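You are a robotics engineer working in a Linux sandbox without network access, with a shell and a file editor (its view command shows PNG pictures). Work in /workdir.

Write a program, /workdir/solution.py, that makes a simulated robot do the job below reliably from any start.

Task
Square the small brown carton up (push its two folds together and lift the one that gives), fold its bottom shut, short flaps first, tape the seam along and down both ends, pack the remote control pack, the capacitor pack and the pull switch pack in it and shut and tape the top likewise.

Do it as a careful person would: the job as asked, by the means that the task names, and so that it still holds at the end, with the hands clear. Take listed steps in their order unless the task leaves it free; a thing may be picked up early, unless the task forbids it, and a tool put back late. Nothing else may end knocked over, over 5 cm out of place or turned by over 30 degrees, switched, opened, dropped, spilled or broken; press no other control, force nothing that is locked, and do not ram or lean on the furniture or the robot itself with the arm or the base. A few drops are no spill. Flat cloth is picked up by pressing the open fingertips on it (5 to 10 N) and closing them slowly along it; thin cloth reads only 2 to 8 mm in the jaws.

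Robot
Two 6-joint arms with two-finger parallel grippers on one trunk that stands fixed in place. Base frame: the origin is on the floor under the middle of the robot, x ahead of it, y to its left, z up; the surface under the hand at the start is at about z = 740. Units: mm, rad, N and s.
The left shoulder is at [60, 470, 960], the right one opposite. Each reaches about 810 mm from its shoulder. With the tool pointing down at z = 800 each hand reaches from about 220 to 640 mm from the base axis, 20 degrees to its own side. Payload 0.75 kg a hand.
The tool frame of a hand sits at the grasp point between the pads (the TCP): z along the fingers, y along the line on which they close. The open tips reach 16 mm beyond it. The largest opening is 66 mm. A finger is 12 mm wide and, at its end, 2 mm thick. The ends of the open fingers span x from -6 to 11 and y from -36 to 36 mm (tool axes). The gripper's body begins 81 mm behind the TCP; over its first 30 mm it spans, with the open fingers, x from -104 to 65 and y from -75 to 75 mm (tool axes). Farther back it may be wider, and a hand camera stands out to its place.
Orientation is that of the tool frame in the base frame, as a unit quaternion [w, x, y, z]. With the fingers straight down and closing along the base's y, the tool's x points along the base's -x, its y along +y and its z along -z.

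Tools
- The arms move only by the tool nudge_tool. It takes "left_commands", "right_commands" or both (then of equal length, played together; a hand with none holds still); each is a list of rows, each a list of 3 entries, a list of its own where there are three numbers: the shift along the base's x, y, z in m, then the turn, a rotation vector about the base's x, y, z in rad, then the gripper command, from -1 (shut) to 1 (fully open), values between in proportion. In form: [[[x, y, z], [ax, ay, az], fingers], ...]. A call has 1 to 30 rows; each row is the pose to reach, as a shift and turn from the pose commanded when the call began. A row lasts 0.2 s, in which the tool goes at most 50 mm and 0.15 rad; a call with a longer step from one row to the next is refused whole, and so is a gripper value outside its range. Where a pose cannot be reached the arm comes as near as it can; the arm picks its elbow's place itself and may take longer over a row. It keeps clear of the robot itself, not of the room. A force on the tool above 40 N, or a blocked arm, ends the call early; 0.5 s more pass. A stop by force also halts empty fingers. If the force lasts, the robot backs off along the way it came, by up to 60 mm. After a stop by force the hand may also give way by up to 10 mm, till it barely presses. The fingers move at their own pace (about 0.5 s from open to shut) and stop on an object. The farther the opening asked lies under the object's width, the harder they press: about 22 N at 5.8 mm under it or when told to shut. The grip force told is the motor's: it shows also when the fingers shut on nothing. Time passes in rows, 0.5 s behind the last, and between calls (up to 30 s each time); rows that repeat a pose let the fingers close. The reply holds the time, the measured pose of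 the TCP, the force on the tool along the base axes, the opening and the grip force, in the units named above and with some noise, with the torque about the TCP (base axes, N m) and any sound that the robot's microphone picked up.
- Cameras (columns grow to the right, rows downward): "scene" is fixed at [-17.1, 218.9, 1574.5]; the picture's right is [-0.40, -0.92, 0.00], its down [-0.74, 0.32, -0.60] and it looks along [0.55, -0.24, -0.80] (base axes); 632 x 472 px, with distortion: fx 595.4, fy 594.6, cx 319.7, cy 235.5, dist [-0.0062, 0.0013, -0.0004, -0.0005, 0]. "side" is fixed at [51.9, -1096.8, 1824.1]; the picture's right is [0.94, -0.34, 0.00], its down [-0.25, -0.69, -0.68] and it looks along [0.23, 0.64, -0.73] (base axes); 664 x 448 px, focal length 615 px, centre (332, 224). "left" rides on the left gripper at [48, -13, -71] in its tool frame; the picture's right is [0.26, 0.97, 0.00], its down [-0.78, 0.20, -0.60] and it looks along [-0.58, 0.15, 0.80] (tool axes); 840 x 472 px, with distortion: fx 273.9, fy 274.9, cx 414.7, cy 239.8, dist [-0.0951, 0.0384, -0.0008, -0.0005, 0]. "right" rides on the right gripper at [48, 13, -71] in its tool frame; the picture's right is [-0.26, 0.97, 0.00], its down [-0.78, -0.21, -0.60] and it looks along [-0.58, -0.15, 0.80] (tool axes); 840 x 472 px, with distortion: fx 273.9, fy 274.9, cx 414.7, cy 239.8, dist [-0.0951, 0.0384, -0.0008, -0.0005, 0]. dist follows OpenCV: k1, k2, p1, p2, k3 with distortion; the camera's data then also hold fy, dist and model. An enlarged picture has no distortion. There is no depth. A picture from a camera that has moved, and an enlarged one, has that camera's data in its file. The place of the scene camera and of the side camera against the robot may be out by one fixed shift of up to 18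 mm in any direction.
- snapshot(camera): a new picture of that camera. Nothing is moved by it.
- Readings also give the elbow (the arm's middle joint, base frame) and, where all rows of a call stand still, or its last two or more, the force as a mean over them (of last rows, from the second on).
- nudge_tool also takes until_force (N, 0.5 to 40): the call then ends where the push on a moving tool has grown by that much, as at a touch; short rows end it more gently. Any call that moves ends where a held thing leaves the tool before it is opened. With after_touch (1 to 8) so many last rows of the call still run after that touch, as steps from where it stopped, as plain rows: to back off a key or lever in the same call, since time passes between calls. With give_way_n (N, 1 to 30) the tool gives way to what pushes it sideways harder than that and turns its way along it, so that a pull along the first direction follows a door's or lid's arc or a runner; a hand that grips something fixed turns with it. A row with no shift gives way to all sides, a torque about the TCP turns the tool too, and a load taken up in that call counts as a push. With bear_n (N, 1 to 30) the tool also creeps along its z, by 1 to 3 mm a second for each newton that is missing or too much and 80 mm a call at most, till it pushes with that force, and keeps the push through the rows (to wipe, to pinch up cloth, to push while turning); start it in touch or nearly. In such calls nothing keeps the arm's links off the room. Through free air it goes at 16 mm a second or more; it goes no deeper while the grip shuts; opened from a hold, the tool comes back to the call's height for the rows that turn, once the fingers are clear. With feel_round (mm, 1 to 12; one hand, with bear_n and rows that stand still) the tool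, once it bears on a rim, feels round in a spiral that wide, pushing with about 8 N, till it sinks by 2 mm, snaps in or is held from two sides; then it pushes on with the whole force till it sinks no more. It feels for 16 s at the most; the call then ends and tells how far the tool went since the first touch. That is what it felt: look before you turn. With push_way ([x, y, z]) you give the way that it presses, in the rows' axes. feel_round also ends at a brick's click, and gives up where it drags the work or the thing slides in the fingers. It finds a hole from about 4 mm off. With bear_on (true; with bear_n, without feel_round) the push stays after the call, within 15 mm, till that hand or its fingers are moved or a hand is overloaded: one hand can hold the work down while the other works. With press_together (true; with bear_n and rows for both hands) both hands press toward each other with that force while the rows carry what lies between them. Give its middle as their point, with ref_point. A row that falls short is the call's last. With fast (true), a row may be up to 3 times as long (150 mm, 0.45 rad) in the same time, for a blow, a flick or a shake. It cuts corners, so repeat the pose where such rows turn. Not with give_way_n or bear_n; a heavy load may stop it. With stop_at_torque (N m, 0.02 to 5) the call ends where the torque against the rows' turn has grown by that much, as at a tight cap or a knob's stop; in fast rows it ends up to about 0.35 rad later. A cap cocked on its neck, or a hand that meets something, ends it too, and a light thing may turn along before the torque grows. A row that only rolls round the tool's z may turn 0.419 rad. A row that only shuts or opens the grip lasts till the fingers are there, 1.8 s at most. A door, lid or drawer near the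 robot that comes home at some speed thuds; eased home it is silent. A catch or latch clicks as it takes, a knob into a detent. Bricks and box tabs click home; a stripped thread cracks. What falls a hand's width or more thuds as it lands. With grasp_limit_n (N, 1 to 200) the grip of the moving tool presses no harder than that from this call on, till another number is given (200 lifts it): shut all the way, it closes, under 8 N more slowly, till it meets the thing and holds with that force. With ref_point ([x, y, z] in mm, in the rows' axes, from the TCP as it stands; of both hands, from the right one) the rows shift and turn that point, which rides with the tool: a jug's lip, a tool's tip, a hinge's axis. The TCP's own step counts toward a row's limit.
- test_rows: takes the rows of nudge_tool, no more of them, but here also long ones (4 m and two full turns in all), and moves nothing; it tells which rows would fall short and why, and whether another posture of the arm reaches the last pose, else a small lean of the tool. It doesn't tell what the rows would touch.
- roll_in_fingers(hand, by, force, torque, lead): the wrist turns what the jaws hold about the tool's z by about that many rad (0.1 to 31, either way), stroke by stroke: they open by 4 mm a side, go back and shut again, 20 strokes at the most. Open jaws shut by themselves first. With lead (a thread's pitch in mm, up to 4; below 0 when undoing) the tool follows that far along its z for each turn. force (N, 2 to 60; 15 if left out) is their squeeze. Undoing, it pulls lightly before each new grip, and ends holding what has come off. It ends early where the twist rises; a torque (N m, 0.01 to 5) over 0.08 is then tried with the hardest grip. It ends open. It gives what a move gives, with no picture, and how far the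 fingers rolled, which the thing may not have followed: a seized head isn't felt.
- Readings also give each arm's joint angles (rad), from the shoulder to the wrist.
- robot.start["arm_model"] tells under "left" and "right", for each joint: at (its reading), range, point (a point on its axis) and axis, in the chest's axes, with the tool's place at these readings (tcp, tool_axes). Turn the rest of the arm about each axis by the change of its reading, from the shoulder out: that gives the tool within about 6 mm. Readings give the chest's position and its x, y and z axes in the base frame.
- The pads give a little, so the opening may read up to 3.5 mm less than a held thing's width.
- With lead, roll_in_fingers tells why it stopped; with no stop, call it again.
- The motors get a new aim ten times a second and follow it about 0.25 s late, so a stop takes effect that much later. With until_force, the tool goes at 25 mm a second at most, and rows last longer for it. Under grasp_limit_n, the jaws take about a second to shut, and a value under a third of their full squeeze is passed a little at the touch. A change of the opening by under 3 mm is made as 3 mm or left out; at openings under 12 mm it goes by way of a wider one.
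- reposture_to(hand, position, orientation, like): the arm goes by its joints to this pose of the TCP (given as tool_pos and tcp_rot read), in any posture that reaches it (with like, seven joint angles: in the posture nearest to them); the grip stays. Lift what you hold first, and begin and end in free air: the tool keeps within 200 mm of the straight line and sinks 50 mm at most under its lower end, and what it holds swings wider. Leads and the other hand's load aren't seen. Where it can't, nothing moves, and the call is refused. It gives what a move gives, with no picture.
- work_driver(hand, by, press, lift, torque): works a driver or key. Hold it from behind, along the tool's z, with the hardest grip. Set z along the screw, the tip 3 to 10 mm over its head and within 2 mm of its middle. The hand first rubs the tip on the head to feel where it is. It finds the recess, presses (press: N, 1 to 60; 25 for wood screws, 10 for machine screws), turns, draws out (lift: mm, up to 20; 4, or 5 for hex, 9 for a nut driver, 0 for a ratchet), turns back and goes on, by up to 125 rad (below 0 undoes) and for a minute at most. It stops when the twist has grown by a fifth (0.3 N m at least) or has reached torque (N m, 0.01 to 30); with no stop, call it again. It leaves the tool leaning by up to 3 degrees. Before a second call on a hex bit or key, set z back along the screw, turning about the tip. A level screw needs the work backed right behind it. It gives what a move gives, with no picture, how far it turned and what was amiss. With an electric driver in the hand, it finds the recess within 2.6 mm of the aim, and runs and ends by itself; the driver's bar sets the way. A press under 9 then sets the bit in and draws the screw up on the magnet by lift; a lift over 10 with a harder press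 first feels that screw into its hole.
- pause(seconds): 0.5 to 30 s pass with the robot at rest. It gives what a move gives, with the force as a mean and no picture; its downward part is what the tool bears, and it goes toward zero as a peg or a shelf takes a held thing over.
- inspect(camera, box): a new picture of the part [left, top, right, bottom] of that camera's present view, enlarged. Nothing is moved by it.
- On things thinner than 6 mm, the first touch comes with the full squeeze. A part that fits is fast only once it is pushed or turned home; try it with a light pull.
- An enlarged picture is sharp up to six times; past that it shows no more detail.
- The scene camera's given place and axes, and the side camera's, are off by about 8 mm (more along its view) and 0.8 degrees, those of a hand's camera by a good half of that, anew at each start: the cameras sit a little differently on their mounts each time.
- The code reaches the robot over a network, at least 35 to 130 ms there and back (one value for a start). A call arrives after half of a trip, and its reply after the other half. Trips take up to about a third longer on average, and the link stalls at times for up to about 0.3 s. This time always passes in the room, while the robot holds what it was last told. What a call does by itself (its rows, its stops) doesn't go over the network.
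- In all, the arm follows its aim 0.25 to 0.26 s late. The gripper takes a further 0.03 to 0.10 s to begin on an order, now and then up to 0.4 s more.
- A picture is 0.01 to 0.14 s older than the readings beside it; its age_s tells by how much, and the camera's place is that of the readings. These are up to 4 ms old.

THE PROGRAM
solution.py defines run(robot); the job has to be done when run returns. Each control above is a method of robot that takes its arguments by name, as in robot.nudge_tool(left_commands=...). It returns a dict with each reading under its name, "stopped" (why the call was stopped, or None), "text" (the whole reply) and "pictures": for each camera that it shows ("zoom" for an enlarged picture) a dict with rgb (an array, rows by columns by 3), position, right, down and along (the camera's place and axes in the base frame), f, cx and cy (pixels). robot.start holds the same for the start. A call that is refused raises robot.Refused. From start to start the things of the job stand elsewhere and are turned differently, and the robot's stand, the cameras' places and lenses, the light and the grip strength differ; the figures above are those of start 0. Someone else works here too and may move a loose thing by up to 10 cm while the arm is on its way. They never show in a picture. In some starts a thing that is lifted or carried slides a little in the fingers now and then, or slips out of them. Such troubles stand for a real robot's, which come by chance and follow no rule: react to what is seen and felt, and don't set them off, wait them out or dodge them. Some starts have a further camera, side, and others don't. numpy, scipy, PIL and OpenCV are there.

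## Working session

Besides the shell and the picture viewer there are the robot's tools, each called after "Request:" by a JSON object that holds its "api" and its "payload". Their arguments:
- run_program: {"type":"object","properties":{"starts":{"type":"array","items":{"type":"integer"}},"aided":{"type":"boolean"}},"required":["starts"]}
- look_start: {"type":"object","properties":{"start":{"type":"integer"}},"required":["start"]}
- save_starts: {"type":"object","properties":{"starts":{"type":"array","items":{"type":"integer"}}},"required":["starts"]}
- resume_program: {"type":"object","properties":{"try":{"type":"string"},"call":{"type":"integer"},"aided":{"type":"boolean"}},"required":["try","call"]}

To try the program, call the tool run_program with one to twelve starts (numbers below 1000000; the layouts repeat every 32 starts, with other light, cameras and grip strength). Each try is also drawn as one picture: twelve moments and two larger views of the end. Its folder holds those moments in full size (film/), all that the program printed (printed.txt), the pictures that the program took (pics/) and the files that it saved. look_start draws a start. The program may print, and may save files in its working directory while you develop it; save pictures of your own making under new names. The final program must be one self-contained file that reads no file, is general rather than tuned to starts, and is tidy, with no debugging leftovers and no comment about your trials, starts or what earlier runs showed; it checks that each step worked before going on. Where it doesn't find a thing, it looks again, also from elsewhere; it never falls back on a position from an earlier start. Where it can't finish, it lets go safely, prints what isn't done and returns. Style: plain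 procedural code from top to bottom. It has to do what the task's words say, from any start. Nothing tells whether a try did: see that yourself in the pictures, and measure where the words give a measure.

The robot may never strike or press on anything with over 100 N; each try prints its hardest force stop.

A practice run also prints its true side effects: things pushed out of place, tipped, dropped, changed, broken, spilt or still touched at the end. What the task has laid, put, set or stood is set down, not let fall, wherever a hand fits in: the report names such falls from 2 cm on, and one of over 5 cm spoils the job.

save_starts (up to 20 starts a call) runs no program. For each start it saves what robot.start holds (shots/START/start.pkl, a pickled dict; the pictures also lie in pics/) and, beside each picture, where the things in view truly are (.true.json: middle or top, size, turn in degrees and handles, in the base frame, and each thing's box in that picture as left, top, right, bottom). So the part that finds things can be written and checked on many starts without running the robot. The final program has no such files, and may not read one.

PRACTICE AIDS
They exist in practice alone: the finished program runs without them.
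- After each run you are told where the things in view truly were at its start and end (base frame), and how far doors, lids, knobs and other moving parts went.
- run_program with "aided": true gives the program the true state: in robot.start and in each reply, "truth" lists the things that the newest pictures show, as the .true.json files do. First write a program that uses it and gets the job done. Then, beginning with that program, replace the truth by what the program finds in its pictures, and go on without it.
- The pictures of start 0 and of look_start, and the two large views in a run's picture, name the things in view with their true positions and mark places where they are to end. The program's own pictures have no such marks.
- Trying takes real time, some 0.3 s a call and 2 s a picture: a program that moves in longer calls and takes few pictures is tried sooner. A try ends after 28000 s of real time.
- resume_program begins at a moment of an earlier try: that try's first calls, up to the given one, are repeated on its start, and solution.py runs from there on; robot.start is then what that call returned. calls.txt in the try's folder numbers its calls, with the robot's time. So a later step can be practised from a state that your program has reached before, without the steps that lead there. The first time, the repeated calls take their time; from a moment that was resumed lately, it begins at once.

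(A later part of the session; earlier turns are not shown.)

```bash
cd /workdir; cat src/p2_vision.py
```

```text
# ---------------------------------------------------------------- pictures
# A colour is a weighting of log R, G and B that is greater on a thing than round it.

LIGHT, BROWN = V(1, 1, 1) / 3, V(2, -1, -1)
CORNERS = grid((-1, 1), (-1, 1), (-1, 1))
HAND_PARTS = [(V(-12, 0, -90), V(32, 80, 18)), (V(-8, 0, -150), V(36, 38, 50)), (V(-80, 0, -120), V(40, 26, 32)),
              (V(38, 0, -78), V(24, 24, 14))]


def project(view, points):
    fx, fy, cx, cy, k1, k2, p1, p2 = view['lens']
    x, y, z = np.moveaxis((points - view['position']) @ view['axes'], -1, 0)
    x, y = x / np.maximum(z, 1), y / np.maximum(z, 1)
    r2 = np.minimum(x * x + y * y, 4.5)
    bend = 1 + k1 * r2 + k2 * r2 * r2
    return np.stack([cx + fx * (x * bend + 2 * p1 * x * y + p2 * (r2 + 2 * x * x)),
                     cy + fy * (y * bend + p1 * (r2 + 2 * y * y) + 2 * p2 * x * y)], -1)


def sample(image, pixels):
    """The image's values at these pixels; nan outside it."""
    flat = pixels.reshape(-1, 2).astype(np.float32)
    rows = np.vstack([flat, np.zeros((512 - len(flat) % 512, 2), np.float32)]).reshape(-1, 512, 2)
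    values = cv2.remap(image, rows, None, cv2.INTER_LINEAR, borderValue=np.nan)
    return values.ravel()[:len(flat)].reshape(pixels.shape[:-1])


def camera_pose(h, read, offset, mount):
    p, R = tool(h, read + offset)
    return p + R @ mount[0], R @ mount[1]


def finger_points(sign, opening):
    """Points, in tool axes, that span the blade and the root of a finger."""
    blade = [(x, sign * (opening / 2 + y), 17 - d) for d in np.linspace(0, 70, 8)
             for x in (-2 - .36 * d, 8.5 + .2 * d) for y in (.1 * d - 1, 3.5 + .42 * d)]
    root = grid(np.linspace(-30, 22, 5), sign * (opening / 2 + np.linspace(7, 36, 4)), np.linspace(-75, -36, 5))
    return [np.array(blade), root]


def robot_mask(view):
    """Where the arms hide the room in a picture."""
    mask = np.zeros(view['rgb'].shape[:2], np.uint8)
    for h, arm in ARM.items():
        parts = finger_points(1, arm['opening']) + finger_points(-1, arm['opening'])
        links = []
        if h != view['name']:
            parts = parts + [middle + CORNERS * half for middle, half in HAND_PARTS]
            shoulder, _, elbow, wrist = forward(h, arm['read'] + arm['offset'])[3][:4]
            links = [np.vstack([a + (b - a) * u + CORNERS * 42 for u in np.linspace(0, 1, 6)])
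                     for a, b in ((shoulder, elbow), (elbow, wrist))]
        for points in [arm['p'] + part @ arm['R'].T for part in parts] + links:
            points = points[(points - view['position']) @ view['axes'][:, 2] > 8]
            if len(points) > 2:
                cv2.fillConvexPoly(mask, cv2.convexHull(project(view, points).clip(-4000, 4000).astype(np.int32)), 1)
    return cv2.dilate(mask, np.ones((7, 7), np.uint8)) > 0


def view_of(name, picture):
    """A picture with its camera where, as far as is known, it truly is."""
    axes = np.column_stack([picture[k] for k in ('right', 'down', 'along')])
    view = dict(name=name, rgb=picture['rgb'], position=V(*picture['position']), axes=axes, features={},
                lens=(picture['f'], picture.get('fy', picture['f']), picture['cx'], picture['cy'],
                      *picture.get('dist', (0, 0, 0, 0))[:4]))
    if name in HANDS:
        arm = ARM[name]
        if 'told_mount' not in arm:
            arm['mount'] = arm['told_mount'] = (view['position'] - arm['p']) @ arm['R'], arm['R'].T @ axes
        R = axes @ arm['told_mount'][1].T
        view['read'] = inverse_near(name, view['position'] - R @ arm['told_mount'][0], R, arm['read'])
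        view['position'], view['axes'] = camera_pose(name, view['read'], arm['offset'], arm['mount'])
    view['hidden'] = robot_mask(view)
    return view


def snapshot(name):
    return view_of(name, call('snapshot', camera=name)['pictures'][name])


def feature(view, colour, blur=1.0):
    """How much of a colour each pixel has; nan where the robot hides it."""
    key = (*colour, blur)
    if key not in view['features']:
        image = np.log(view['rgb'] + np.float32(12)) @ np.float32(colour)
        view['features'][key] = np.where(view['hidden'], np.float32('nan'), cv2.GaussianBlur(image, (0, 0), blur))
    return view['features'][key]


# ---------------------------------------------------------------- fitting shapes to edges
# A shape is a set of blocks: (middles, axes, half sizes). Its outline in a view is a set of short
# pieces: (block, [start, end, a point toward the inside] in its axes, whether the room lies behind).

EDGE_SIDES = np.array([np.insert(side, k, 0) for k in range(3) for side in grid((-1, 1), (-1, 1))])
EDGE_WAYS = 1 - np.abs(EDGE_SIDES)


def moved(shape, R, about, to):
    middles, axes, halves = shape
    return to + (middles - about) @ R.T, R @ axes, halves


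def piece_points(shape, pieces):
    block, local = pieces[:2]
    return shape[0][block, None] + local @ shape[1][block].transpose(0, 2, 1)


def outline(view, shape, length=22):
    middles, axes, halves = shape
    eyes = np.einsum('nij,ni->nj', axes, view['position'] - middles)
    on_rim = np.sum(EDGE_SIDES * eyes[:, None] > halves[:, None], 2) == 1
    block, edge = np.nonzero(on_rim & (halves @ EDGE_WAYS.T > 4))
    way, middle = EDGE_WAYS[edge], EDGE_SIDES[edge] * halves[block]
    inward = np.cross(way, eyes[block] - middle)
    inward *= (-np.sign(np.sum(inward * middle, 1)) / norm(inward, axis=1))[:, None]
    half = np.sum(way * halves[block], 1) - 2
    count = np.maximum(1, np.round(2 * half / length)).astype(int)
    k = np.repeat(np.arange(len(count)), count)
    cuts = (np.arange(len(k)) - (np.cumsum(count) - count)[k])[:, None] + (0, 1, .5)
    local = middle[k, None] + ((2 * cuts / count[k, None] - 1) * half[k, None])[..., None] * way[k, None]
    local[:, 2] += inward[k]
    block = block[k]
    start, end, inside = piece_points(shape, (block, local)).transpose(1, 0, 2)
    rays = start + end - inside - view['position']
    distance = norm(rays, axis=1)
    steps = np.einsum('nij,mi->mnj', axes, rays / distance[:, None]) + 1e-9
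    t0, t1 = (-halves - eyes) / steps, (halves - eyes) / steps
    enter, leave = np.minimum(t0, t1).max(2), np.maximum(t0, t1).min(2)
    behind = np.where((enter < leave) & (leave > 0), enter, np.inf).min(1) - distance
    seen = behind > 4.5
    return block[seen], local[seen], np.isinf(behind[seen])


def piece_pixels(view, shape, pieces):
    """Both ends of each piece in the picture, and its normal toward the inside."""
    start, end, inside = project(view, piece_points(shape, pieces)).transpose(1, 0, 2)
    normal = (end - start)[:, ::-1] * (1, -1)
    normal *= np.sign(np.sum(normal * (inside - (start + end) / 2), 1))[:, None]
    return start, end, normal / (norm(normal, axis=1)[:, None] + 1e-9)


def edge_profiles(view, shape, pieces, colour, reach, loose):
    """How strong a step lies at each half pixel across each piece.

    Against the room that is a step into the colour; one in brightness alone counts by the share `loose`.
    """
    start, end, normal = piece_pixels(view, shape, pieces)
    across = np.arange(-reach - 1.5, reach + 1.6, .5)
    along = start[:, None] + (end - start)[:, None] * np.linspace(0, 1, 8)[:, None]
    pixels = along[:, None] + (across[:, None] * normal[:, None])[:, :, None]
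    tone, light = (sample(feature(view, c), pixels).mean(2) for c in (colour, LIGHT))
    tone, light = tone[:, 6:] - tone[:, :-6], light[:, 6:] - light[:, :-6]
    tone = np.maximum(tone + np.minimum(tone, loose * np.abs(light)).clip(0), loose * np.abs(light) - .03)
    strength = np.where(pieces[2][:, None], tone, np.maximum(light, -.6 * light))
    strength[norm(end - start, axis=1) < 4] = np.nan
    return across[3:-3], strength, (start + end) / 2, normal


def find_edges(view, shape, pieces, colour, reach, loose):
    """The picture's edges within `reach` pixels of the pieces, and how many pieces were in sight."""
    across, strength, middle, normal = edge_profiles(view, shape, pieces, colour, reach + 1, loose)
    in_sight = np.isfinite(strength[:, len(across) // 2])
    before, here, after = strength[:, :-2], strength[:, 1:-1], strength[:, 2:]
    peaks = np.where((here >= before) & (here > after) & (here > .08), here, 0)
    rank = np.tanh(peaks / .3) * np.exp(-.5 * (across[1:-1] / reach) ** 2)
    found = np.flatnonzero(in_sight & (rank.max(1) > 0))
    at = found, rank[found].argmax(1)
    offset = across[1:-1][at[1]] + .25 * (after[at] - before[at]) / (2 * here[at] - before[at] - after[at])
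    return dict(view=view, pieces=tuple(part[found] for part in pieces), normal=normal[found], in_sight=in_sight.sum(),
                pixel=middle[found] + offset[:, None] * normal[found], weight=np.tanh(here[at] / .25))


def misses(edges, shape):
    middles = piece_points(shape, edges['pieces'])[:, :2].mean(1)
    return np.sum((project(edges['view'], middles) - edges['pixel']) * edges['normal'], 1)


def solve(all_edges, model, start, prior, spread, tolerance):
    """The parameters for which model(parameters, view) lies on the edges found; stray ones count little."""
    def residuals(x):
        parts = [(x - prior) / spread]
        for edges in all_edges:
            miss = misses(edges, model(x, edges['view'])) / tolerance
            parts.append(edges['weight'] * miss / (1 + miss * miss) ** .4)
        return np.concatenate(parts)
    return least_squares(residuals, start, x_scale=spread, ftol=1e-3, max_nfev=15).x


def refine(views, model, prior, spread, colour, reaches, pieces=outline, loose=0):
    """Fits a model to ever nearer edges. Gives its parameters and the share of its outline that is met."""
    x = prior
    for reach in reaches:
        shapes = [(view, model(x, view)) for view in views]
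        all_edges = [find_edges(view, shape, pieces(view, shape), colour, reach, loose) for view, shape in shapes]
        x = solve(all_edges, model, x, prior, spread, reach / 2.5)
    met = sum(np.sum(np.abs(misses(edges, model(x, edges['view']))) < 2.5) for edges in all_edges)
    return x, met / (sum(edges['in_sight'] for edges in all_edges) + 4), all_edges


def search(views, shape, about, colour, span, swing_by, step=8):
    """The shift (x, y) and turn on the table that lay a shape's outline best on its colour's borders."""
    shifts = grid(*[np.arange(-(span // step), span // step + 1) * step] * 2, [0])
    size = norm((shape[0] - about)[:, :2], axis=1).max() + shape[2].max()
    turns = np.linspace(-swing_by, swing_by, 1 + 2 * int(np.ceil(np.radians(swing_by) * size / step / 1.5)))
    scores = np.zeros((len(turns), len(shifts)))
    for view in views:
        blur = step * view['lens'][0] / norm(about - view['position']) / 2.5
        image = feature(view, colour, round(max(1, blur)))
        for row, by in zip(scores, turns):
            turned = moved(shape, rz(by), about, about)
            pieces = outline(view, turned, 30)
            start, end, inside = piece_points(turned, pieces)[pieces[2]].transpose(1, 0, 2)
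            middle = (start + end) / 2
            inner, outer = (sample(image, project(view, middle + (inside - middle) * d + shifts[:, None]))
                            for d in (.8 * step, -.8 * step))
            row += np.nansum(np.tanh((inner - outer) / .12), 1)
    best = np.unravel_index(scores.argmax(), scores.shape)
    return V(*shifts[best[1]][:2], turns[best[0]])


# ---------------------------------------------------------------- the carton
# Its axes: u along the long walls, v across, w along the tube. `square` is the angle at its folds.
# Flaps go round from a long one, at the +w end first; 0 is in line with the wall, 90 is shut.

LONG, WIDE, BOARD = 220.0, 150.0, 3.5
LONG_FLAPS, SHORT_FLAPS = [4, 6], [5, 7]    # in a state's `fit`: x, y, yaw, square and the four flaps


def carton_blocks(square, flaps):
    u, v = X, heading(square)
    middles, axes, halves = [], [], []
    for i, (along, across) in enumerate(((u, v), (-v, u), (-u, -v), (v, -u))):
        length, apart, hinge, flap = (LONG, WIDE, 50.5, 76.8) if i % 2 == 0 else (WIDE, LONG, 47.5, 75)
        out = V(-along[1], along[0], 0)
        wall = across * apart / 2 + out * BOARD / 2
        middles.append(wall)
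        axes.append([along, out, Z])
        halves.append((length / 2, BOARD / 2, hinge))
        for end, angle in ((1, flaps[i]), (-1, flaps[i + 4])):
            way = Z * end * cosd(angle) - out * sind(angle)
            middles.append(wall + Z * end * hinge + way * flap / 2)
            axes.append([along, Z * end * sind(angle) + out * cosd(angle), way])
            halves.append((length / 2 - 2, BOARD / 2, flap / 2))
    return np.array(middles), np.array(axes).transpose(0, 2, 1), np.array(halves)


def carton_at(x, y, yaw, square=90, flaps=(0, 0, 0, 0), standing=False, other_end=0):
    """A state of the carton. yaw is that of its long walls, counted toward the left.

    It lies on a long wall with `flaps` toward the robot, or stands with them on top.
    """
    height = (52.3 if other_end else 126) if standing else BOARD + WIDE / 2 * sind(square)
    middle, along = V(x, y, TABLE + height), heading(yaw)
    axes = rz(yaw + 180) @ turn(X, 0 if standing else 90)
    return dict(fit=V(x, y, yaw, square, *flaps), kind=(standing, other_end), middle=middle, yaw=yaw, along=along,
                across=np.cross(Z, along), square=square, flaps=V(*flaps),
                shape=moved(carton_blocks(square, [*flaps] + [other_end] * 4), axes, O, middle))


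def carton_like(carton, fit):
    return carton_at(*fit[:4], fit[4:], *carton['kind'])


def support(views, carton, reach, hinge=None):
    """By how many pieces the carton's outline is more met than missed; those that show on a hinge are left out."""
    total = 0
    for view in views:
        pieces = outline(view, carton['shape'])
        _, strength, pixels, _ = edge_profiles(view, carton['shape'], pieces, BROWN, reach, .5)
        if hinge is not None:
            strength = strength[norm(pixels[:, None] - project(view, hinge), axis=2).min(1) > 7]
        total += np.nansum(np.tanh(strength.max(1).clip(0) / .2) - .55)
    return total


def best_flap(views, carton, flap, angles, likely):
    """The carton with one flap at the angle that the views bear out best; in doubt, the likely one."""
    middle, axes, half = (part[3 * flap - 11] for part in carton['shape'])
    hinge = middle + grid(np.linspace(-half[0], half[0], 60), [0], [-half[2]]) @ axes.T
    return max((altered(carton, flap, angle) for angle in angles),
               key=lambda other: support(views, other, 2.5, hinge) - min(abs(other['fit'][flap] - likely) / 10, 3))


def altered(carton, where, value):
    fit = carton['fit'].copy()
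    fit[where] = value
    return carton_like(carton, fit)


def fit_carton(views, guesses):
    """The state of the carton, sought round guesses at it, and the share of its outline that the views bear out."""
    def refined(carton, reaches):
        fit, met, _ = refine(views, lambda x, view: carton_like(carton, x)['shape'], carton['fit'],
                             V(8, 8, 4, 4, 5, 5, 5, 5), BROWN, reaches, loose=.4)
        return carton_like(carton, fit), met
    options = []
    for guess in guesses:
        may_shear = guess['square'] > 10 and guess['kind'][1] == 0 and guess['flaps'][0] < 70
        for shear, span in ((0, 16), (0, 120), (-12, 120), (12, 120))[:4 if may_shear else 2]:
            carton = altered(guess, 3, guess['square'] + shear)
            place = carton['fit'][:3] + search(views, carton['shape'], carton['middle'], BROWN, span, 8 + span / 8)
            options.append(altered(carton, slice(3), place))
    options = sorted(options, key=lambda carton: -support(views, carton, 5))[:3]
    carton = max((refined(carton, (8, 4))[0] for carton in options), key=lambda carton: support(views, carton, 2))
    guessed = np.array([guess['fit'] for guess in guesses if guess['kind'] == carton['kind']])
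    for flap in LONG_FLAPS + SHORT_FLAPS:
        if np.ptp(guessed[:, flap]) > 0 and (flap in LONG_FLAPS or carton['fit'][LONG_FLAPS].min() < 30):
            angles = np.arange(guessed[:, flap].min() - 10, min(guessed[:, flap].max() + 11, 91), 5)
            carton = best_flap(views, carton, flap, angles, guessed[0, flap])
    return refined(carton, (4, 3))


# ---------------------------------------------------------------- the packs, the tape gun and the table
# The gun's axes: along its handle to the nose, to the side that the roll is on, along the roll's axle.

GUN = 'tape gun'
PACKS = {'remote control pack': V(125, 50, 30), 'capacitor pack': V(75, 52, 38), 'pull switch pack': V(85, 46, 34)}
COLOURS = {'remote control pack': V(-.6, .5, .1), 'capacitor pack': V(.1, .4, -.5),
           'pull switch pack': V(.6, -.75, .15), GUN: V(.6, -.35, -.25)}
PACK_TONE = .1       # by which a pack's colour stands out at the least
FARTHEST = 740       # the x beyond which no hand gets to a pack


def blocks(*parts):
    """A shape from (middle, turn about z, half sizes) of each block."""
    middles, turns, halves = zip(*parts)
    return np.array(middles, float), np.array([rz(by) for by in turns]), np.array(halves, float)


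GUN_HANDLE = ((-88, -16.5, 0), 0, (65, 10, 15))
GUN_BULK = blocks(GUN_HANDLE, ((112, -34, 0), 0, (42, 29, 29)),
                  *[((35, 9, 0), by, (54, 23, 29)) for by in range(0, 180, 45)])
# What shows red of it, and what does when the plate is on top.
GUN_REDS = (blocks(GUN_HANDLE, *[((35, 9, 0), by, (53.3, 14.3, 24)) for by in range(0, 180, 30)]),
            blocks(((-99, -16.5, 8), 0, (54, 10, 15)), ((35, 34, 0), 0, (36, 12, 24)),
                   *[(V(35, 9, 0) + heading(by) * 42, by, (11.3, 14.3, 24)) for by in range(30, 151, 30)]))


GUN_HULL = np.vstack([grid([-154], (-26.5, -6.5), (-15, 15))]
                     + [V(x, y, z) + heading(by) * radius for x, y, radius in ((35, 9, 54), (139.5, -47.5, 12))
                        for z in (-29, 27) for by in range(0, 360, 20)])
# Points that are its red handle, that are not, and that are its roll and roller: (points, colour, weight).
HANDLE_RED = V(1, -1.5, .5)
GUN_MARKS = [(grid(range(-145, -40, 20), [-16.5], [0]), HANDLE_RED, .5),
             (np.vstack([grid([-100], (-52, 19), (-36, 36)), grid((-172, -185), [-16.5], [0])]), HANDLE_RED, -.25),
             (V((10, 38, 0), (35, 48, 0), (60, 38, 0), (139.5, -47.5, 0)), COLOURS[GUN], .4)]
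# How it can rest (roll, pitch): on its side plate, as it should, plate on top, three ways on edge, and leaning.
GUN_RESTS = [(0, 0), (180, 0), (-90, 49), (-90, -20), (90, -6), (0, 22), (180, 22)]


def size_of(name, place):
    return PACKS[name][[0, 2, 1]] if place[3] else PACKS[name]


def gun_frame(place):
    axes = rz(place[2]) @ ry(place[4]) @ turn(X, place[3])
    return V(*place[:2], TABLE - (GUN_HULL @ axes[2]).min()), axes


def thing_at(name, place, whole=False):
    """The shape on the table of a pack at (x, y, yaw, whether on its side) or the gun at (x, y, yaw, roll, pitch)."""
    if name == GUN:
        middle, axes = gun_frame(place)
        return moved(GUN_BULK if whole else GUN_REDS[int(axes[2, 2] < -.5)], axes, O, middle)
    half = size_of(name, place) / 2
    return blocks((V(*place[:2], TABLE + half[2]), place[2], half))


def coloured_spots(views, name, middle, span):
    """The spots within `span` (x, y) of a point at which most views show a pack's colour, the strongest first."""
    axes = [np.arange(-half, half + 1, 4) for half in span]
    points = middle + grid(*axes, [0])
    tones = np.array([sample(feature(view, COLOURS[name]), project(view, points)) for view in views])
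    count = np.isfinite(tones).sum(0)
    tones = np.sort(tones - np.median(np.r_[0, tones[np.isfinite(tones)]]), 0)[(count - 1) // 2, range(len(points))]
    tones = np.where(count >= min(2, len(views)), tones, 0).reshape(len(axes[0]), -1)
    tones = cv2.GaussianBlur(tones, (0, 0), 3.5, borderType=cv2.BORDER_CONSTANT)
    peaks = np.flatnonzero((tones > PACK_TONE) & (tones == cv2.dilate(tones, np.ones((15, 15), np.uint8))))
    return points[peaks[np.argsort(-tones.ravel()[peaks])]]


def standing_out(views, name, place):
    """By how much more of its colour most views show on a pack at that place than round it."""
    middle, axes, half = (part[0] for part in thing_at(name, place))
    inside = grid(*[(-.8, -.3, .3, .8)] * 3) * half
    around = np.array([heading(by) * (half + 25) - Z * half for by in range(0, 360, 10)])
    steps = []
    for view in views:
        on, off = (sample(feature(view, COLOURS[name]), project(view, middle + at @ axes.T)) for at in (inside, around))
        if np.isfinite(on).mean() > .6 and np.isfinite(off).any():
            steps.append(np.nanpercentile(on, 85) - np.nanmedian(off))
    return sorted(steps)[(len(steps) - 1) // 2] if steps else 0


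def fit_outline(name, views, place, searches, reaches, length, loose=0, free=3):
    """The place of a thing after searches (span, swing, step) round it, and the share of its outline that is met.

    Only the first `free` figures of the place are fitted.
    """
    def rim(view, shape):
        pieces = outline(view, shape, length)
        return tuple(part[pieces[2]] for part in pieces)

    def model(x, view=None):
        return thing_at(name, (*x, *place[free:]))
    x = V(*place[:free])
    for span, swing_by, step in searches:
        x[:3] += search(views, model(x), V(*x[:2], TABLE), COLOURS[name], span, swing_by, step)
    x, met, _ = refine(views, model, x, np.full(free, 5), COLOURS[name], reaches, rim, loose)
    return V(*x, *place[free:]), met


def gun_colouring(views, place, shifts):
    """How well, up to about 1, the views' colours fit the gun at a place, for each of these shifts."""
    middle, axes = gun_frame(place)
    total = np.zeros(len(shifts))
    for view in views:
        for points, colour, weight in GUN_MARKS:
            image = feature(view, colour, 2)
            tones = sample(image, project(view, middle + points @ axes.T + shifts[:, None]))
            total += weight * np.nan_to_num(np.tanh(6 * (tones - np.nanmedian(image[::16, ::16])) - 1.2)).mean(1)
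    return total / len(views)


def fit_gun(views, guess, span, rests):
    """The gun's place, sought that far round a guess in each of these rests; None if the views do not show it."""
    def merit(fit):
        place, met = fit
        return met + gun_colouring(views, place, O[None])[0] - .06 * (tuple(place[3:]) not in GUN_RESTS[:5])
    shifts, fits = grid(*[np.arange(-span, span + 1, 10)] * 2, [0]), []
    for rest in rests:
        places = [V(*guess[:2], guess[2] + by, *rest) for by in range(-180, 180, 9)]
        scores = np.array([gun_colouring(views, place, shifts) for place in places])
        yaw, at = np.unravel_index(scores.argmax(), scores.shape)
        fits += [fit_outline(GUN, views, places[yaw] + np.r_[shifts[at], 0, 0], searches, (5, 3), 22)
                 for searches in ([(35, 14, 7), (12, 8, 4)], [(12, 8, 4)])]
    if len(rests) > 1:
        fits += [fit_outline(GUN, views, place, (), (9, 6, 3), 22, free=5) for place, _ in sorted(fits, key=merit)[-6:]]
    best = max(fits, key=merit)
    return best[0] if merit(best) > .9 else None


def fit_pack(name, views, guess, span, sides):
    """Where a pack lies, sought at a guess and at the spots of its colour that far round it; None if not shown."""
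    def merit(fit):
        place, met = fit
        doubt = .15 * (place[3] != guess[3]) + norm(place[:2] - guess[:2]) / (span + 70) / 10 + (place[0] > FARTHEST)
        return met * min(standing_out(views, name, place) / .15, 1) - doubt
    spots = coloured_spots(views, name, V(*guess[:2], TABLE + PACKS[name][2] - 8), (span + 70, span + 70))
    searches = (PACKS[name][0] / 2, 90, 6), (14, 14, 4), (4, 6, 2)
    starts = [((*spot[:2], guess[2], side), searches) for spot in spots[spots[:, 0] < FARTHEST][:3] for side in sides]
    starts += [(guess, searches[1:]), (guess, ())]
    reaches = (9, 5, 3) if len(views) == 1 else (5, 3)
    best = max((fit_outline(name, views, *start, reaches, 14, .4) for start in starts), key=merit)
    return best[0] if merit(best) > .3 else None


def shows_pack(view, carton, name):
    """Whether the pack's colour shows inside the open carton, which stands across before the robot."""
    return len(coloured_spots([view], name, carton['middle'] - Z * 12, (64, 100))) > 0


def taped_points(views, carton, points):
    """At which of these points of the shut carton's middle line a view shows the tape."""
    across = points[:, None] + V(-6, 6, -54, 54)[:, None] * carton['across']
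    tones = np.array([sample(feature(view, BROWN), project(view, across)) for view in views])
    return np.any(tones[..., :2].min(2) - np.fmin(tones[..., 2], tones[..., 3]) > .25, 0)


def table_edge(views):
    """The x at which the table begins, before the robot; its edge may run a little aslant."""
    lines, ys = grid(np.arange(120, 330, 3), np.linspace(-.12, .12, 13)), np.linspace(-300, 300, 13)
    points = (lines[:, :1] + lines[:, 1:] * ys)[..., None] * X + ys[:, None] * Y + TABLE * Z
    light = np.array([[sample(feature(view, LIGHT), project(view, points + X * d)) for view in views] for d in (-3, 3)])
    x, slant = lines[np.nansum(np.tanh(light[1] - light[0]), (0, 2)).argmax()]
    return x + 150 * abs(slant)


# ---------------------------------------------------------------- calibration
# The cameras sit loosely and the joints read falsely by some degrees. The open fingers show where a
# hand camera sits; the flat carton, seen from several sides, shows the joints' offsets.

OFFSET_SPREAD = np.radians([.8, .4, .5, 2, 1, 2])


def finger_outline(view, shape):
    """The straight outer, inner and end edges of the open fingers, as pieces in tool axes."""
    outer, inner = np.linspace(3, 35, 6)[:, None], np.linspace(4, 50, 7)[:, None]
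    edges = ((V(8, 36.2, 16) + outer * V(.204, .42, -1), -X), (V(-1.6, 33, 16) + inner * V(-.36, .098, -1), Y),
             (np.array([(6.5, 33, 16.2), (0, 33, 16.2)]), Y - Z))
    local = np.array([np.array([a, b, (a + b) / 2 + inward]) * (1, sign, 1)
                      for sign in (-1, 1) for points, inward in edges for a, b in zip(points, points[1:])])
    return np.zeros(len(local), int), local, np.ones(len(local), bool)


def shaken(shape, x, view):
    """A shape as it shows when the camera is off by a shift x[:3] and a turn x[3:6]."""
    return moved(shape, rotvec(np.radians(x[3:6])), view['position'], view['position'] + x[:3])


def fit_mount(h, views):
    """Finds where a hand's camera sits, from the dark fingers before the brightest of its pictures."""
    position, axes = ARM[h]['told_mount']
    rgb = np.max([view['rgb'] for view in views], 0).clip(70)
    view = dict(views[0], rgb=rgb, position=position, axes=axes, hidden=False, features={})
    hand = O[None], np.eye(3)[None], None
    start, end, inside = finger_outline(view, hand)[1].transpose(1, 0, 2)
    shifts, middle = grid(*[np.arange(-15, 15.1, 1.5)] * 3), (start + end) / 2
    inner, outer = (sample(feature(view, LIGHT, 2), project(view, middle + (inside - middle) * d + shifts[:, None]))
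                    for d in (1.5, -1.5))
    prior = np.r_[shifts[np.nansum(np.tanh((outer - inner) / .5), 1).argmax()], O]
    x, met, _ = refine([view], lambda x, view: shaken(hand, x, view), prior, V(5, 5, 5, .2, .2, .2), -LIGHT,
                       (6, 3, 1.5), finger_outline)
    if met < .6:
        raise RuntimeError('the %s camera does not show its fingers' % h)
    middles, turned, _ = shaken(hand, x, view)
    ARM[h]['mount'] = (position - middles[0]) @ turned[0], turned[0].T @ axes


def flat_carton(x):
    return carton_at(*x[:3], 2)['shape']


def sight_flat_carton(view, guess, rough):
    """The flat carton's edges in a view whose camera may be well off (rough) or a little; None if unclear."""
    if rough:
        guess = guess + search([view], flat_carton(guess), V(*guess[:2], TABLE), BROWN, 64, 12)
    shape = flat_carton(guess)
    spread, reaches = (V(15, 15, 10, 2.5, 2.5, 2.5), (12, 8, 4, 2)) if rough else (V(2, 2, 2, .3, .3, .3), (3, 2))
    _, met, edges = refine([view], lambda x, view: shaken(shape, x, view), np.zeros(6), spread, BROWN, reaches)
    view['features'].clear()
    return edges[0] if met > .5 and len(edges[0]['pixel']) > 18 else None


def fit_offsets(sightings, guess):
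    """Sets both arms' joint offsets so that all sightings agree; gives the carton's place."""
    def model(x, view):
        h = view['name']
        position, axes = camera_pose(h, view['read'], x[3:].reshape(2, 6)[HANDS.index(h)], ARM[h]['mount'])
        return moved(flat, view['axes'] @ axes.T @ rz(x[2]), (position - V(*x[:2], 0)) @ rz(x[2]), view['position'])
    flat = flat_carton(O)
    x = prior = np.r_[guess, np.zeros(12)]
    for tolerance in (30, 3):
        x = solve(sightings, model, x, prior, np.r_[50, 50, 10, OFFSET_SPREAD, OFFSET_SPREAD], tolerance)
    for h, offset in zip(HANDS, x[3:].reshape(2, 6)):
        set_aim(h, ARM[h]['aim'] + offset - ARM[h]['offset'], offset=offset)
        ARM[h]['p'], ARM[h]['R'] = tool(h, ARM[h]['read'] + offset)
    return x[:3]


def place_views(views):
    for view in views:
        h = view['name']
        view['position'], view['axes'] = camera_pose(h, view['read'], ARM[h]['offset'], ARM[h]['mount'])


def calibrate_from(views, guess):
    """Calibrates on these views of the flat carton; gives its place, or None if they do not agree."""
    for h in HANDS:
        fit_mount(h, [view for view in views if view['name'] == h])
    for rough in (True, True, False, False):
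        place_views(views)
        sightings = [edges for view in views if (edges := sight_flat_carton(view, guess, rough))]
        if min(sum(edges['view']['name'] == h for edges in sightings) for h in HANDS) < (3 if rough else 5):
            return None
        guess = fit_offsets(sightings, guess)
    place_views(views)
    return guess
```

```bash
cd /workdir; cat src/p3_steps.py
```

```text
# ---------------------------------------------------------------- looking

# Where a camera goes to see the flat carton: x, y toward its own side, z, its picture's up, wrist flipped.
CALIBRATION_POSES = [(362, 227, 1062, 158, False), (238, 22, 1117, 177, False), (279, -38, 1111, 12, False),
                     (490, 187, 1107, -39, False), (350, 210, 960, 100, False), (426, 190, 1023, 71, True),
                     (297, 50, 1057, 8, True), (330, 300, 1110, 90, False)]
BENCH = V(380, 20, TABLE)


def aim_camera(h, eye, target, up, above=18):
    """The tool pose that puts the hand's camera at `eye` with the target above its axis, clear of the fingers."""
    position, axes = ARM[h]['mount']
    R = frame(target - eye, -up) @ turn(X, -above) @ axes.T
    return eye - R @ position, R


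def look_from(h, eye, target, up, flipped=False):
    """A list of the view from there; it is empty if the arm does not get there."""
    try:
        swing(h, *drawn_in(h, *aim_camera(h, eye, target, up)), grip=1, flipped=flipped)
    except STATE['troubles']:
        return []
    return [snapshot(h)]


def park(h):
    swing(h, *aim_camera(h, V(330, SIDE[h] * 360, 1110), BENCH, Z), grip=1)


def survey():
    """Calibrates on the flat carton and finds it, the gun, the packs and the table's edge; False if it can't."""
    for h in HANDS:
        park(h)
    views = []
    for h in HANDS:
        for x, y, z, up, flipped in CALIBRATION_POSES:
            views += look_from(h, V(x, SIDE[h] * y, z), BENCH, heading(-SIDE[h] * up), flipped)
        park(h)
    place = V(*BENCH[:2], 90)
    place = calibrate_from(views, place + search(views[:2] + views[-2:], flat_carton(place), BENCH, BROWN, 200, 45, 14))
    if place is None:
        return False
    STATE.update(carton=carton_at(*place, 2), guesses=[], edge=table_edge(views[::3]), things={})
    left, right = ([view for view in views if view['name'] == h] for h in HANDS)
    for x, y in ((470, -130), (440, -300)):
        right += look_from('right', V(x, y, 1105), V(610, y, TABLE), -X)
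    park('right')
    for name in (GUN, *PACKS):
        guess, span = (V(400, 350, 0, 0), 200) if name == GUN else (V(550, -150, 90, 0), 280)
        place = fit_gun(left, guess, span, 60, [0]) if name == GUN else fit_pack(name, right, guess, span, [0])
        STATE['things'][name] = find_thing(name, guess, span) if place is None else place
    return True


def find_thing(name, guess, span, hands=HANDS):
    """Looks for a pack or the gun on the table, from one place after another, with the nearer hand first."""
    target, views, place = V(*guess[:2], TABLE + 20), [], None
    height = 1200 if name == GUN and span > 150 else 1100
    for h in hands if name == GUN else hands[::-1]:
        for back, aside, up in ((110, 40, -X), (60, 120, Z), (170, 100, -X), (-60, 120, Z)):
            eye = V(np.clip(target[0] - back, 290, 520), SIDE[h] * max(SIDE[h] * target[1] + aside, 120), height)
            views = views[-1:] + look_from(h, eye, target, up)
            if len(views) > 1:
                seen = views, V(*guess), span
                place = fit_gun(*seen, 180, range(5)) if name == GUN else fit_pack(name, *seen, (0, 1))
            if place is not None:
                break
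        if place is None or h == 'right' or name != GUN:
            park(h)
        if place is not None:
            STATE['things'][name] = place
            return place
    raise RuntimeError('the %s is not to be seen' % name)


def expect(*cartons):
    """Notes states that the carton may be in after what is about to be done, the likeliest first."""
    STATE['guesses'] = [*cartons, *STATE['guesses'], STATE['carton']][:4]


def see_carton(hands=HANDS):
    """The carton's state; it is looked at anew if it has been touched since the last look."""
    if not STATE['guesses']:
        return STATE['carton']
    views, fits, target = [], [], STATE['guesses'][0]['middle']
    for *eye, enough in ((330, 300, 1120, .6), (430, 270, 1130, .6), (290, 380, 1060, .55), (360, 200, 1150, .48)):
        views = views[-2:] + [view for h in hands for view in look_from(h, V(1, SIDE[h], 1) * eye, target, Z)]
        if len(views) > 1:
            fits.append(fit_carton(views, STATE['guesses']))
            carton, met = max(fits, key=lambda fit: fit[1])
            if met > enough:
                STATE.update(carton=carton, guesses=[])
                return carton
    raise RuntimeError('the carton is not to be made out')


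# ---------------------------------------------------------------- choosing places

def hand_points(p, R, grip=1, push=None):
    opening = 33 * (grip + 1)
    body = [middle + grid(*[np.linspace(-1, 1, 6)] * 3) * half for middle, half in HAND_PARTS]
    return p + np.vstack(finger_points(1, opening) + finger_points(-1, opening) + body) @ R.T


def clearance(points, shapes):
    middles, axes, halves = (np.concatenate(part) for part in zip(*shapes))
    outside = np.abs(np.einsum('pnj,njk->pnk', points[:, None] - middles, axes)) - halves
    return (norm(outside.clip(0), axis=2) + outside.max(2).clip(None, 0)).min(initial=100)


def obstacles(but=None):
    return [thing_at(name, place, True) for name, place in STATE['things'].items() if name != but]


def turning_points():
    """Points of the carton and of the hands on it, as it is turned over at the base's origin."""
    holds = (0, 0, 0, 20), (0, 90, 30, 25), (-45, 45, 30, 25), (-90, 0, 30, 25)
    hands = [hand_points(*pose) for hold in holds for pose in clamp(carton_at(0, 0, 90), *hold, gap=20)]
    return np.vstack(hands + [grid(np.linspace(-127, 132, 14), np.linspace(-118, 118, 13), [TABLE + 5])])


def opening_points():
    """Points of the flat carton and of the hands on it, and those of standing it up, which follows."""
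    hands = [hand_points(*pose) for pose in fold_tips(carton_at(0, OPENING_SHIFT, 90, 2), 2, 0, 0)]
    flat = grid(np.linspace(-127, 131, 14), np.linspace(-185, 185, 19) + OPENING_SHIFT, [TABLE + 5])
    return np.vstack(hands + [flat, turning_points() + X * OPENING_DRIFT])


def roomiest(points, places=None, liked=V(350, 0, 0)):
    """The place (x, y) from which these points keep clear of all things, and that is near the one liked."""
    def merit(place):
        return -sum(max(0, 16 - clearance(points + place, [other])) ** 2 for other in others) - norm(place - liked)
    points, others = points[points[:, 2] < TABLE + 80], obstacles()
    if places is None:
        places = grid(np.arange(max(305, STATE['edge'] + 75), 386, 5), np.arange(-130, 41, 5), [0])
    return max(places, key=merit)[:2]


def taping_place(carton):
    """Where the carton, its seam slanting from the left arm to the right, leaves room to take the gun.

    Once it stands on its taped bottom it is so low that the gun's nose must also keep off the robot's stand.
    """
    def merit(place):
        shape = carton_at(*place, 90, (45, 90, 45, 90), *carton['kind'])['shape']
        return min(clearance(hand, [shape]), 18) + place[1] / 4
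    hand = np.vstack([hand_points(*gun_grasp(STATE['things'][GUN], up)) for up in (0, 40, 80)])
    x, y, yaw = (354, 0, 42) if carton['kind'][1] else (333, 20, 41)
    return max((V(max(x - d / 3, STATE['edge'] + 95), y - d, yaw - d / 8) for d in range(0, 36, 5)), key=merit)


def is_at(carton, place, within=15, turned=6):
    return norm(carton['fit'][:2] - place[:2]) < within and abs(carton['yaw'] - place[2]) < turned


def approach(poses, flipped=False):
    """Brings both hands, one after the other, to their poses in free air."""
    for h, (p, R, grip, *_) in zip(HANDS, poses):
        try:
            swing(h, *drawn_in(h, p, R), grip, flipped)
        except STATE['robot'].Refused:
            swing(h, *drawn_in(h, p + V(0, SIDE[h] * 70, 70), R), grip, flipped)
            go(h, drawn_in(h, p, R))


def withdraw(up, outward=0):
    both([(*drawn_in(h, ARM[h]['aim_p'] + V(0, SIDE[h] * outward, up), ARM[h]['aim_R']), None, O) for h in HANDS])


# ---------------------------------------------------------------- squaring up

FRONT_CORNER = V(-1.6, 0, 16.2)    # of the shut fingers' end, when the tool leans
OPENING_SHIFT = 80                 # how far to the right the carton's middle goes as it is opened
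OPENING_DRIFT = 16                 # and how far from the robot


def slide_flat(carton, place):
    """Slides the flat carton to (x, y, yaw) under two fingertips."""
    def tips(x, up, push):
        out = [heading(x[2]) * SIDE[h] for h in HANDS]
        return [(V(*x[:2], TABLE + 10 + up) + d * 120 - lean(-d, 10) @ TIP, lean(-d, 10), -1, push) for d in out]
    start = carton['fit'][:3]
    pull = np.r_[place[:2] - start[:2], 0] / max(norm(place[:2] - start[:2]) / 3.5, 5)
    approach(tips(start, 80, O))
    both(tips(start, 12, O), step=20)
    settle(*HANDS)
    expect(carton_at(*place, 2))
    both(tips(start, 0, O), tips(start, 0, -Z * 9), step=5, dwell=1)
    both(*[tips(start + (place - start) * u, 0, pull - Z * 9) for u in np.linspace(0, 1, 6)], step=10, dwell=1)
    both(tips(place, 0, -Z * 5), tips(place, 5, O), tips(place, 60, O), step=12)


def fold_tips(carton, square, tipped, squeeze, lift=0):
    """Fingertips at the carton's two folds, once it is opened to `square` and tipped up about its right foot."""
    def travel(angle):
        return WIDE * (1 - cosd(angle) - np.interp(angle, (32, 85), (.152, 0))) * (angle > 32)
    u, wall = -carton['along'], square - tipped
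    foot = V(*carton['fit'][:2], TABLE) + u * (LONG - WIDE * cosd(carton['square'])) / 2
    foot = foot + u * (travel(wall) - travel(carton['square']))
    low_fold = foot + LONG * (Z * sind(tipped) - u * cosd(tipped))
    high_fold = foot + WIDE * (u * cosd(wall) + Z * sind(wall))
    diagonal, skin = unit(high_fold - low_fold), u * BOARD * sind(wall)
    by = np.interp(square, (48, 85, 135), (21, 51, 56))
    left = low_fold - skin + Z * (lift + 9.6 * sind(by) + np.interp(square, (20, 45), (-1.5, 3)))
    left_push = squeeze * diagonal * (1, 1, tipped > 0) - Z * np.interp(square, (6, 32), (7, 0)) * (lift == 0)
    right = high_fold + skin + Z * (lift - min(square / 4, 10 + tipped / 5, 14))
    RL, RR = lean(u, by), lean(-u, np.interp(square, (10, 60, 85, 110, 140), (11, 4, 4, 12, 30)))
    return [(left - RL @ FRONT_CORNER, RL, -1, left_push), (right - RR @ FRONT_CORNER, RR, -1, -squeeze * diagonal)]


def open_carton(carton, attempt):
    """Pushes the folds together, lifts the one that gives and bends the walls past square, so that they stay."""
    def apart(poses, left, right):
        return [(p + carton['along'] * by, *rest) for (p, *rest), by in zip(poses, (left, -right))]

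    def fold_gap(key):
        return norm(np.subtract(*[ARM[h][key + 'p'] + ARM[h][key + 'R'] @ FRONT_CORNER for h in HANDS]))
    start = carton['square']
    approach(apart(fold_tips(carton, start, 0, 0, 70), 10, 12))
    both(apart(fold_tips(carton, start, 0, 0, 10), 7, 10), step=20)
    settle(*HANDS)
    opened = carton['fit'][:2] - carton['along'][:2] * OPENING_SHIFT
    expect(carton_at(*opened, carton['yaw'], 84), carton_at(*opened, carton['yaw'], 50), altered(carton, 3, 18))
    both(apart(fold_tips(carton, start, 0, 0), 7, 10), step=4, dwell=1)
    carton = carton_at(*(carton['middle'] + carton['along'] * 7)[:2], carton['yaw'], start)
    squeezes = (2, 6, 12, 20, 32, 45, 58, 72, 85), np.array((22, 22, 21, 17, 14, 11, 9, 8, 7))
    first = np.interp(start, *squeezes) * (1 + .15 * attempt)
    go('right', apart(fold_tips(carton, start, 0, 4), 0, -4)[1], step=5)
    both(*[fold_tips(carton, start, 0, first * share) for share in (.3, .6, .85, 1)], step=4, dwell=1)
    for angles in ((6, 12, 20, 32), (45, 58), (72, 85)):
        way = [fold_tips(carton, a, 0, min(first, np.interp(a, *squeezes) + 3 * attempt * (a < 25)))
               for a in angles if a > start]
        if way:
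            both(*way, step=7, dwell=1)
            if start < 30 and angles[0] < 60 and abs(fold_gap('') - fold_gap('aim_')) > 16:
                raise RuntimeError('the fold did not give')
    both(*[fold_tips(carton, 85 + tipped, tipped, 6) for tipped in (0, 10, 20, 30, 40, 51)], step=12)
    wait(10)
    both(*[fold_tips(carton, 95 + .8 * tipped, tipped, tipped / 10) for tipped in (50, 40, 30, 20, 10, 0)], step=12)
    both(apart(fold_tips(carton, 95, 0, 0, 10), 40, 45), apart(fold_tips(carton, 95, 0, 0, 120), 60, 70), step=20)


# ---------------------------------------------------------------- turning and moving the carton

def clamp(carton, tipped, roll, out, up, squeeze=0, gap=0, lift=0):
    """Both hands on the short walls, with the carton's near end tipped up by that much from lying.

    The fingertips are `out` and `up` from the walls' middles, as the carton lies.
    """
    away, along, upward = (rz(carton['yaw'] - 90) @ ry(tipped)).T
    height = 78 * cosd(tipped) + (127 if tipped > 0 else -54) * sind(tipped) + lift
    back = rz(carton['yaw'] - 90) @ ry(roll) @ Z
    poses = []
    for h in HANDS:
        inward = -SIDE[h] * along
        R = turn(np.cross(Z, inward), 6) @ frame(inward, np.cross(back, inward))
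        tip = V(*carton['fit'][:2], TABLE + height) - inward * (113.3 + gap) + away * out + upward * up
        poses.append((tip - R @ TIP, R, .2, inward * squeeze))
    return poses


def quarter_turn(carton, start, end, roll, out, up, result):
    """Rolls the carton, held by its short walls, over one edge; it goes a little aside first if things lie near."""
    def hands(tipped, *more):
        return clamp(carton, tipped, roll + tipped - start, out, up, *more)
    here = V(*carton['fit'][:2], 0)
    place = roomiest(turning_points(), here + grid([0], np.arange(-30, 31, 5), [0]), here)
    approach(hands(start, 0, 30, 120), flipped=True)
    both(hands(start, 0, 20), spin=.14)
    settle(*HANDS)
    expect(altered(result, slice(2), place))
    both(hands(start), hands(start, 8), step=6, dwell=1)
    carton = altered(carton, slice(2), place)
    both(hands(start, 8, 0, 12), step=6)
    both(*[hands(tipped, 8, 0, 12) for tipped in np.linspace(start, end, 9)], step=15, spin=.1)
    both(hands(end, 8), hands(end), hands(end, 0, 20, 5), step=6)
    both(hands(end, 0, 50, 130))


def shove(carton, place):
    """Moves the standing carton to (x, y, yaw) between the open fingers, at two of its corners."""
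    def cage(x, up, gap):
        t, poses = heading(x[2]), []
        for h in HANDS:
            out = SIDE[h] * unit(t + np.cross(Z, t))
            corner = V(*x[:2], carton['middle'][2] + 19 + up) + SIDE[h] * (t * 113.3 + np.cross(Z, t) * 78.3)
            poses.append((corner - out * (27 - gap) - lean(-out, 20) @ TIP, lean(-out, 20), 1, O))
        return poses
    start = carton['fit'][:3]
    end = place + V(0, 0, np.clip(place[2] - start[2], -5, 5))
    approach(cage(start, 85, 15))
    settle(*HANDS)
    expect(altered(carton, slice(3), place))
    both(cage(start, 0, 15), *[cage(start + (end - start) * u, 0, 0) for u in np.linspace(0, 1, 7)], step=12, dwell=1)
    both(cage(place, 0, 15), cage(place, 85, 15), step=20)


def drag(carton, place):
    """Moves the standing carton to (x, y, yaw) by its two short flaps."""
    def pinch(x, up, grip):
        t, poses = heading(x[2]), []
        for h in HANDS:
            out, angle = SIDE[h] * t, carton['flaps'][2 + SIDE[h]]
            by, aside = (32, 20) if h == 'left' else (10, 0)
            R = turn(t, -by) @ frame(out * sind(angle - 3) - Z * cosd(angle - 3), t)
            hinge = V(*x[:2], carton['middle'][2] + 47.5) + out * 111.7 + np.cross(Z, t) * aside
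            poses.append((hinge + 42 * (Z * cosd(angle) - out * sind(angle)) + Z * up, R, grip))
        return poses
    start = carton['fit'][:3]
    approach(pinch(start, 100, .3))
    both(pinch(start, 55, .3))
    settle(*HANDS)
    expect(altered(carton, slice(3), place))
    both(pinch(start, 0, .3), step=15)
    both(pinch(start, 0, -1), dwell=1, grasp_limit_n=200)
    both(*[pinch(start + (place - start) * u, 1, -1) for u in np.linspace(0, 1, 7)], step=10, spin=.06, dwell=1)
    both(pinch(place, 1, .3), dwell=1)
    both(pinch(place, 55, .3))
    withdraw(55)


# ---------------------------------------------------------------- flaps

def flap_point(carton, h, long, angle, radius, off):
    """A point `off` outside a flap on that hand's side, `radius` from its hinge, and the flap's outward normal."""
    out = SIDE[h] * carton['across' if long else 'along']
    hinge = carton['middle'] + (out * 76.6 + Z * 50.5 if long else out * 110 + Z * 47.5)
    normal = Z * sind(angle) + out * cosd(angle)
    return hinge + radius * (Z * cosd(angle) - out * sind(angle)) + off * normal, normal


def fold_short_flaps(carton, attempt):
    """Folds both short flaps well past shut and holds them, so that they spring back no farther than shut."""
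    def tips(angle, radius, off, push):
        poses = []
        for h in HANDS:
            point, normal = flap_point(carton, h, False, max(angle, carton['flaps'][2 + SIDE[h]] - 4), radius, 3 + off)
            R = lean(-SIDE[h] * carton['along'], 15, -90)
            point, R = point - R[:, 0] * 12, turn(np.cross(R[:, 0], Z), -7) @ R
            poses.append((point - R @ TIP, R, -1, -push * normal))
        return poses

    def radius(angle):
        return np.interp(max(angle, carton['fit'][SHORT_FLAPS].max()), (10, 30, 60, 100), (58, 55, 48, 42))
    before = tips(-20, radius(0), 22, 0)
    approach([(p + Z * 70, *rest) for p, *rest in before])
    both(before)
    settle(*HANDS)
    expect(altered(carton, SHORT_FLAPS, 84))
    both(*[tips(a, radius(a), 0, push) for a, push in ((0, 0), (5, 2), (10, 4), (20, 4), (30, 4), (45, 4))], step=3.5)
    both(*[tips(a, radius(a), 0, 4) for a in (60, 80, 100, 120, 135, 146)], step=7)
    wait(14 + 8 * attempt)
    both(*[tips(a, 42, 0, 0) for a in np.linspace(146, 60, 5)], tips(60, 45, 30, 0), step=15)
    withdraw(85)


def spread_long_flaps(carton):
    """Bends both long flaps out and down, so that a hand gets into the carton."""
    def tips(angle, radius=52, off=0, push=0):
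        poses = []
        for h in HANDS:
            point, normal = flap_point(carton, h, True, min(angle, carton['flaps'][1 + SIDE[h]]), radius, -4 - off)
            R = lean(-SIDE[h] * carton['along'], 35)
            poses.append((point - R @ TIP, R, -1, push * normal))
        return poses
    before = tips(20, off=14)
    approach([(p + Z * 75, *rest) for p, *rest in before])
    settle(*HANDS)
    expect(altered(carton, LONG_FLAPS, -77))
    both(before, step=15)
    both(*[tips(-a, push=min(7, a / 8)) for a in range(0, 121, 15)], step=8)
    wait(6)
    both(*[tips(-a, off=off) for a, off in ((100, 0), (80, 5), (60, 10), (40, 20))], step=15)
    withdraw(70, 40)


def holding_pose(carton, up=0, press=0, back=0, opening=66, roll=0):
    """The right hand with a fingertip on each long flap, near the far end."""
    d = rz(52) @ carton['along']
    R = turn(d, roll) @ lean(d, 40, 180)
    tip = carton['middle'] + carton['along'] * 80 - carton['across'] * 21 + Z * (55.5 + up)
    return tip - R @ V(0, opening / 2, 16), R, opening / 33 - 1, -Z * press - carton['along'] * back


def fold_long_flaps(carton):
    """Folds both long flaps shut; the right hand takes both over and stays, holding them down."""
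    def tips(angle, off=0, push=0):
        poses = []
        for h in HANDS:
            now = max(angle, carton['flaps'][1 + SIDE[h]])
            more, face = np.interp(now, (-45, 0), (14, 0)), max(now, -35)
            point, normal = flap_point(carton, h, True, face, 55, off + 4 - SIDE[h])
            point += flap_point(carton, h, True, now, 76, 3)[0] - flap_point(carton, h, True, face, 76, 3)[0]
            R = (lean(rz(-135) @ carton['along'], 42 + more) if h == 'left' else
                 lean(rz(52) @ carton['along'], 40 + more, 180))
            poses.append((point + carton['along'] * 80 - R @ TIP, R, -1, -push * normal))
        return poses
    start = carton['fit'][LONG_FLAPS].min()
    before = tips(start, 25)
    approach([(p + Z * 70, *rest) for p, *rest in before])
    both(before)
    settle(*HANDS)
    expect(altered(carton, slice(4, 8), 90), altered(carton, LONG_FLAPS, 45))
    schedule = zip((-65, -50, -35, -20, 0, 5, 15, 30, 45, 60, 75, 90), (3, 4, 4, 5, 5, 6, 9, 9, 8, 8, 9, 11))
    both(tips(start), *[tips(a, 0, push) for a, push in schedule if a > start], step=5.5)
    go('right', *[holding_pose(carton, 2, 9, 0, opening, 12) for opening in np.linspace(0, 66, 12)])
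    go('right', holding_pose(carton, 0, 20), spin=.05, dwell=1)
    away = ARM['left']['aim_p'] + carton['across'] * 60 + carton['along'] * 30 + Z * 110
    go('left', tips(90, 10)[0], (away,), step=20)
```

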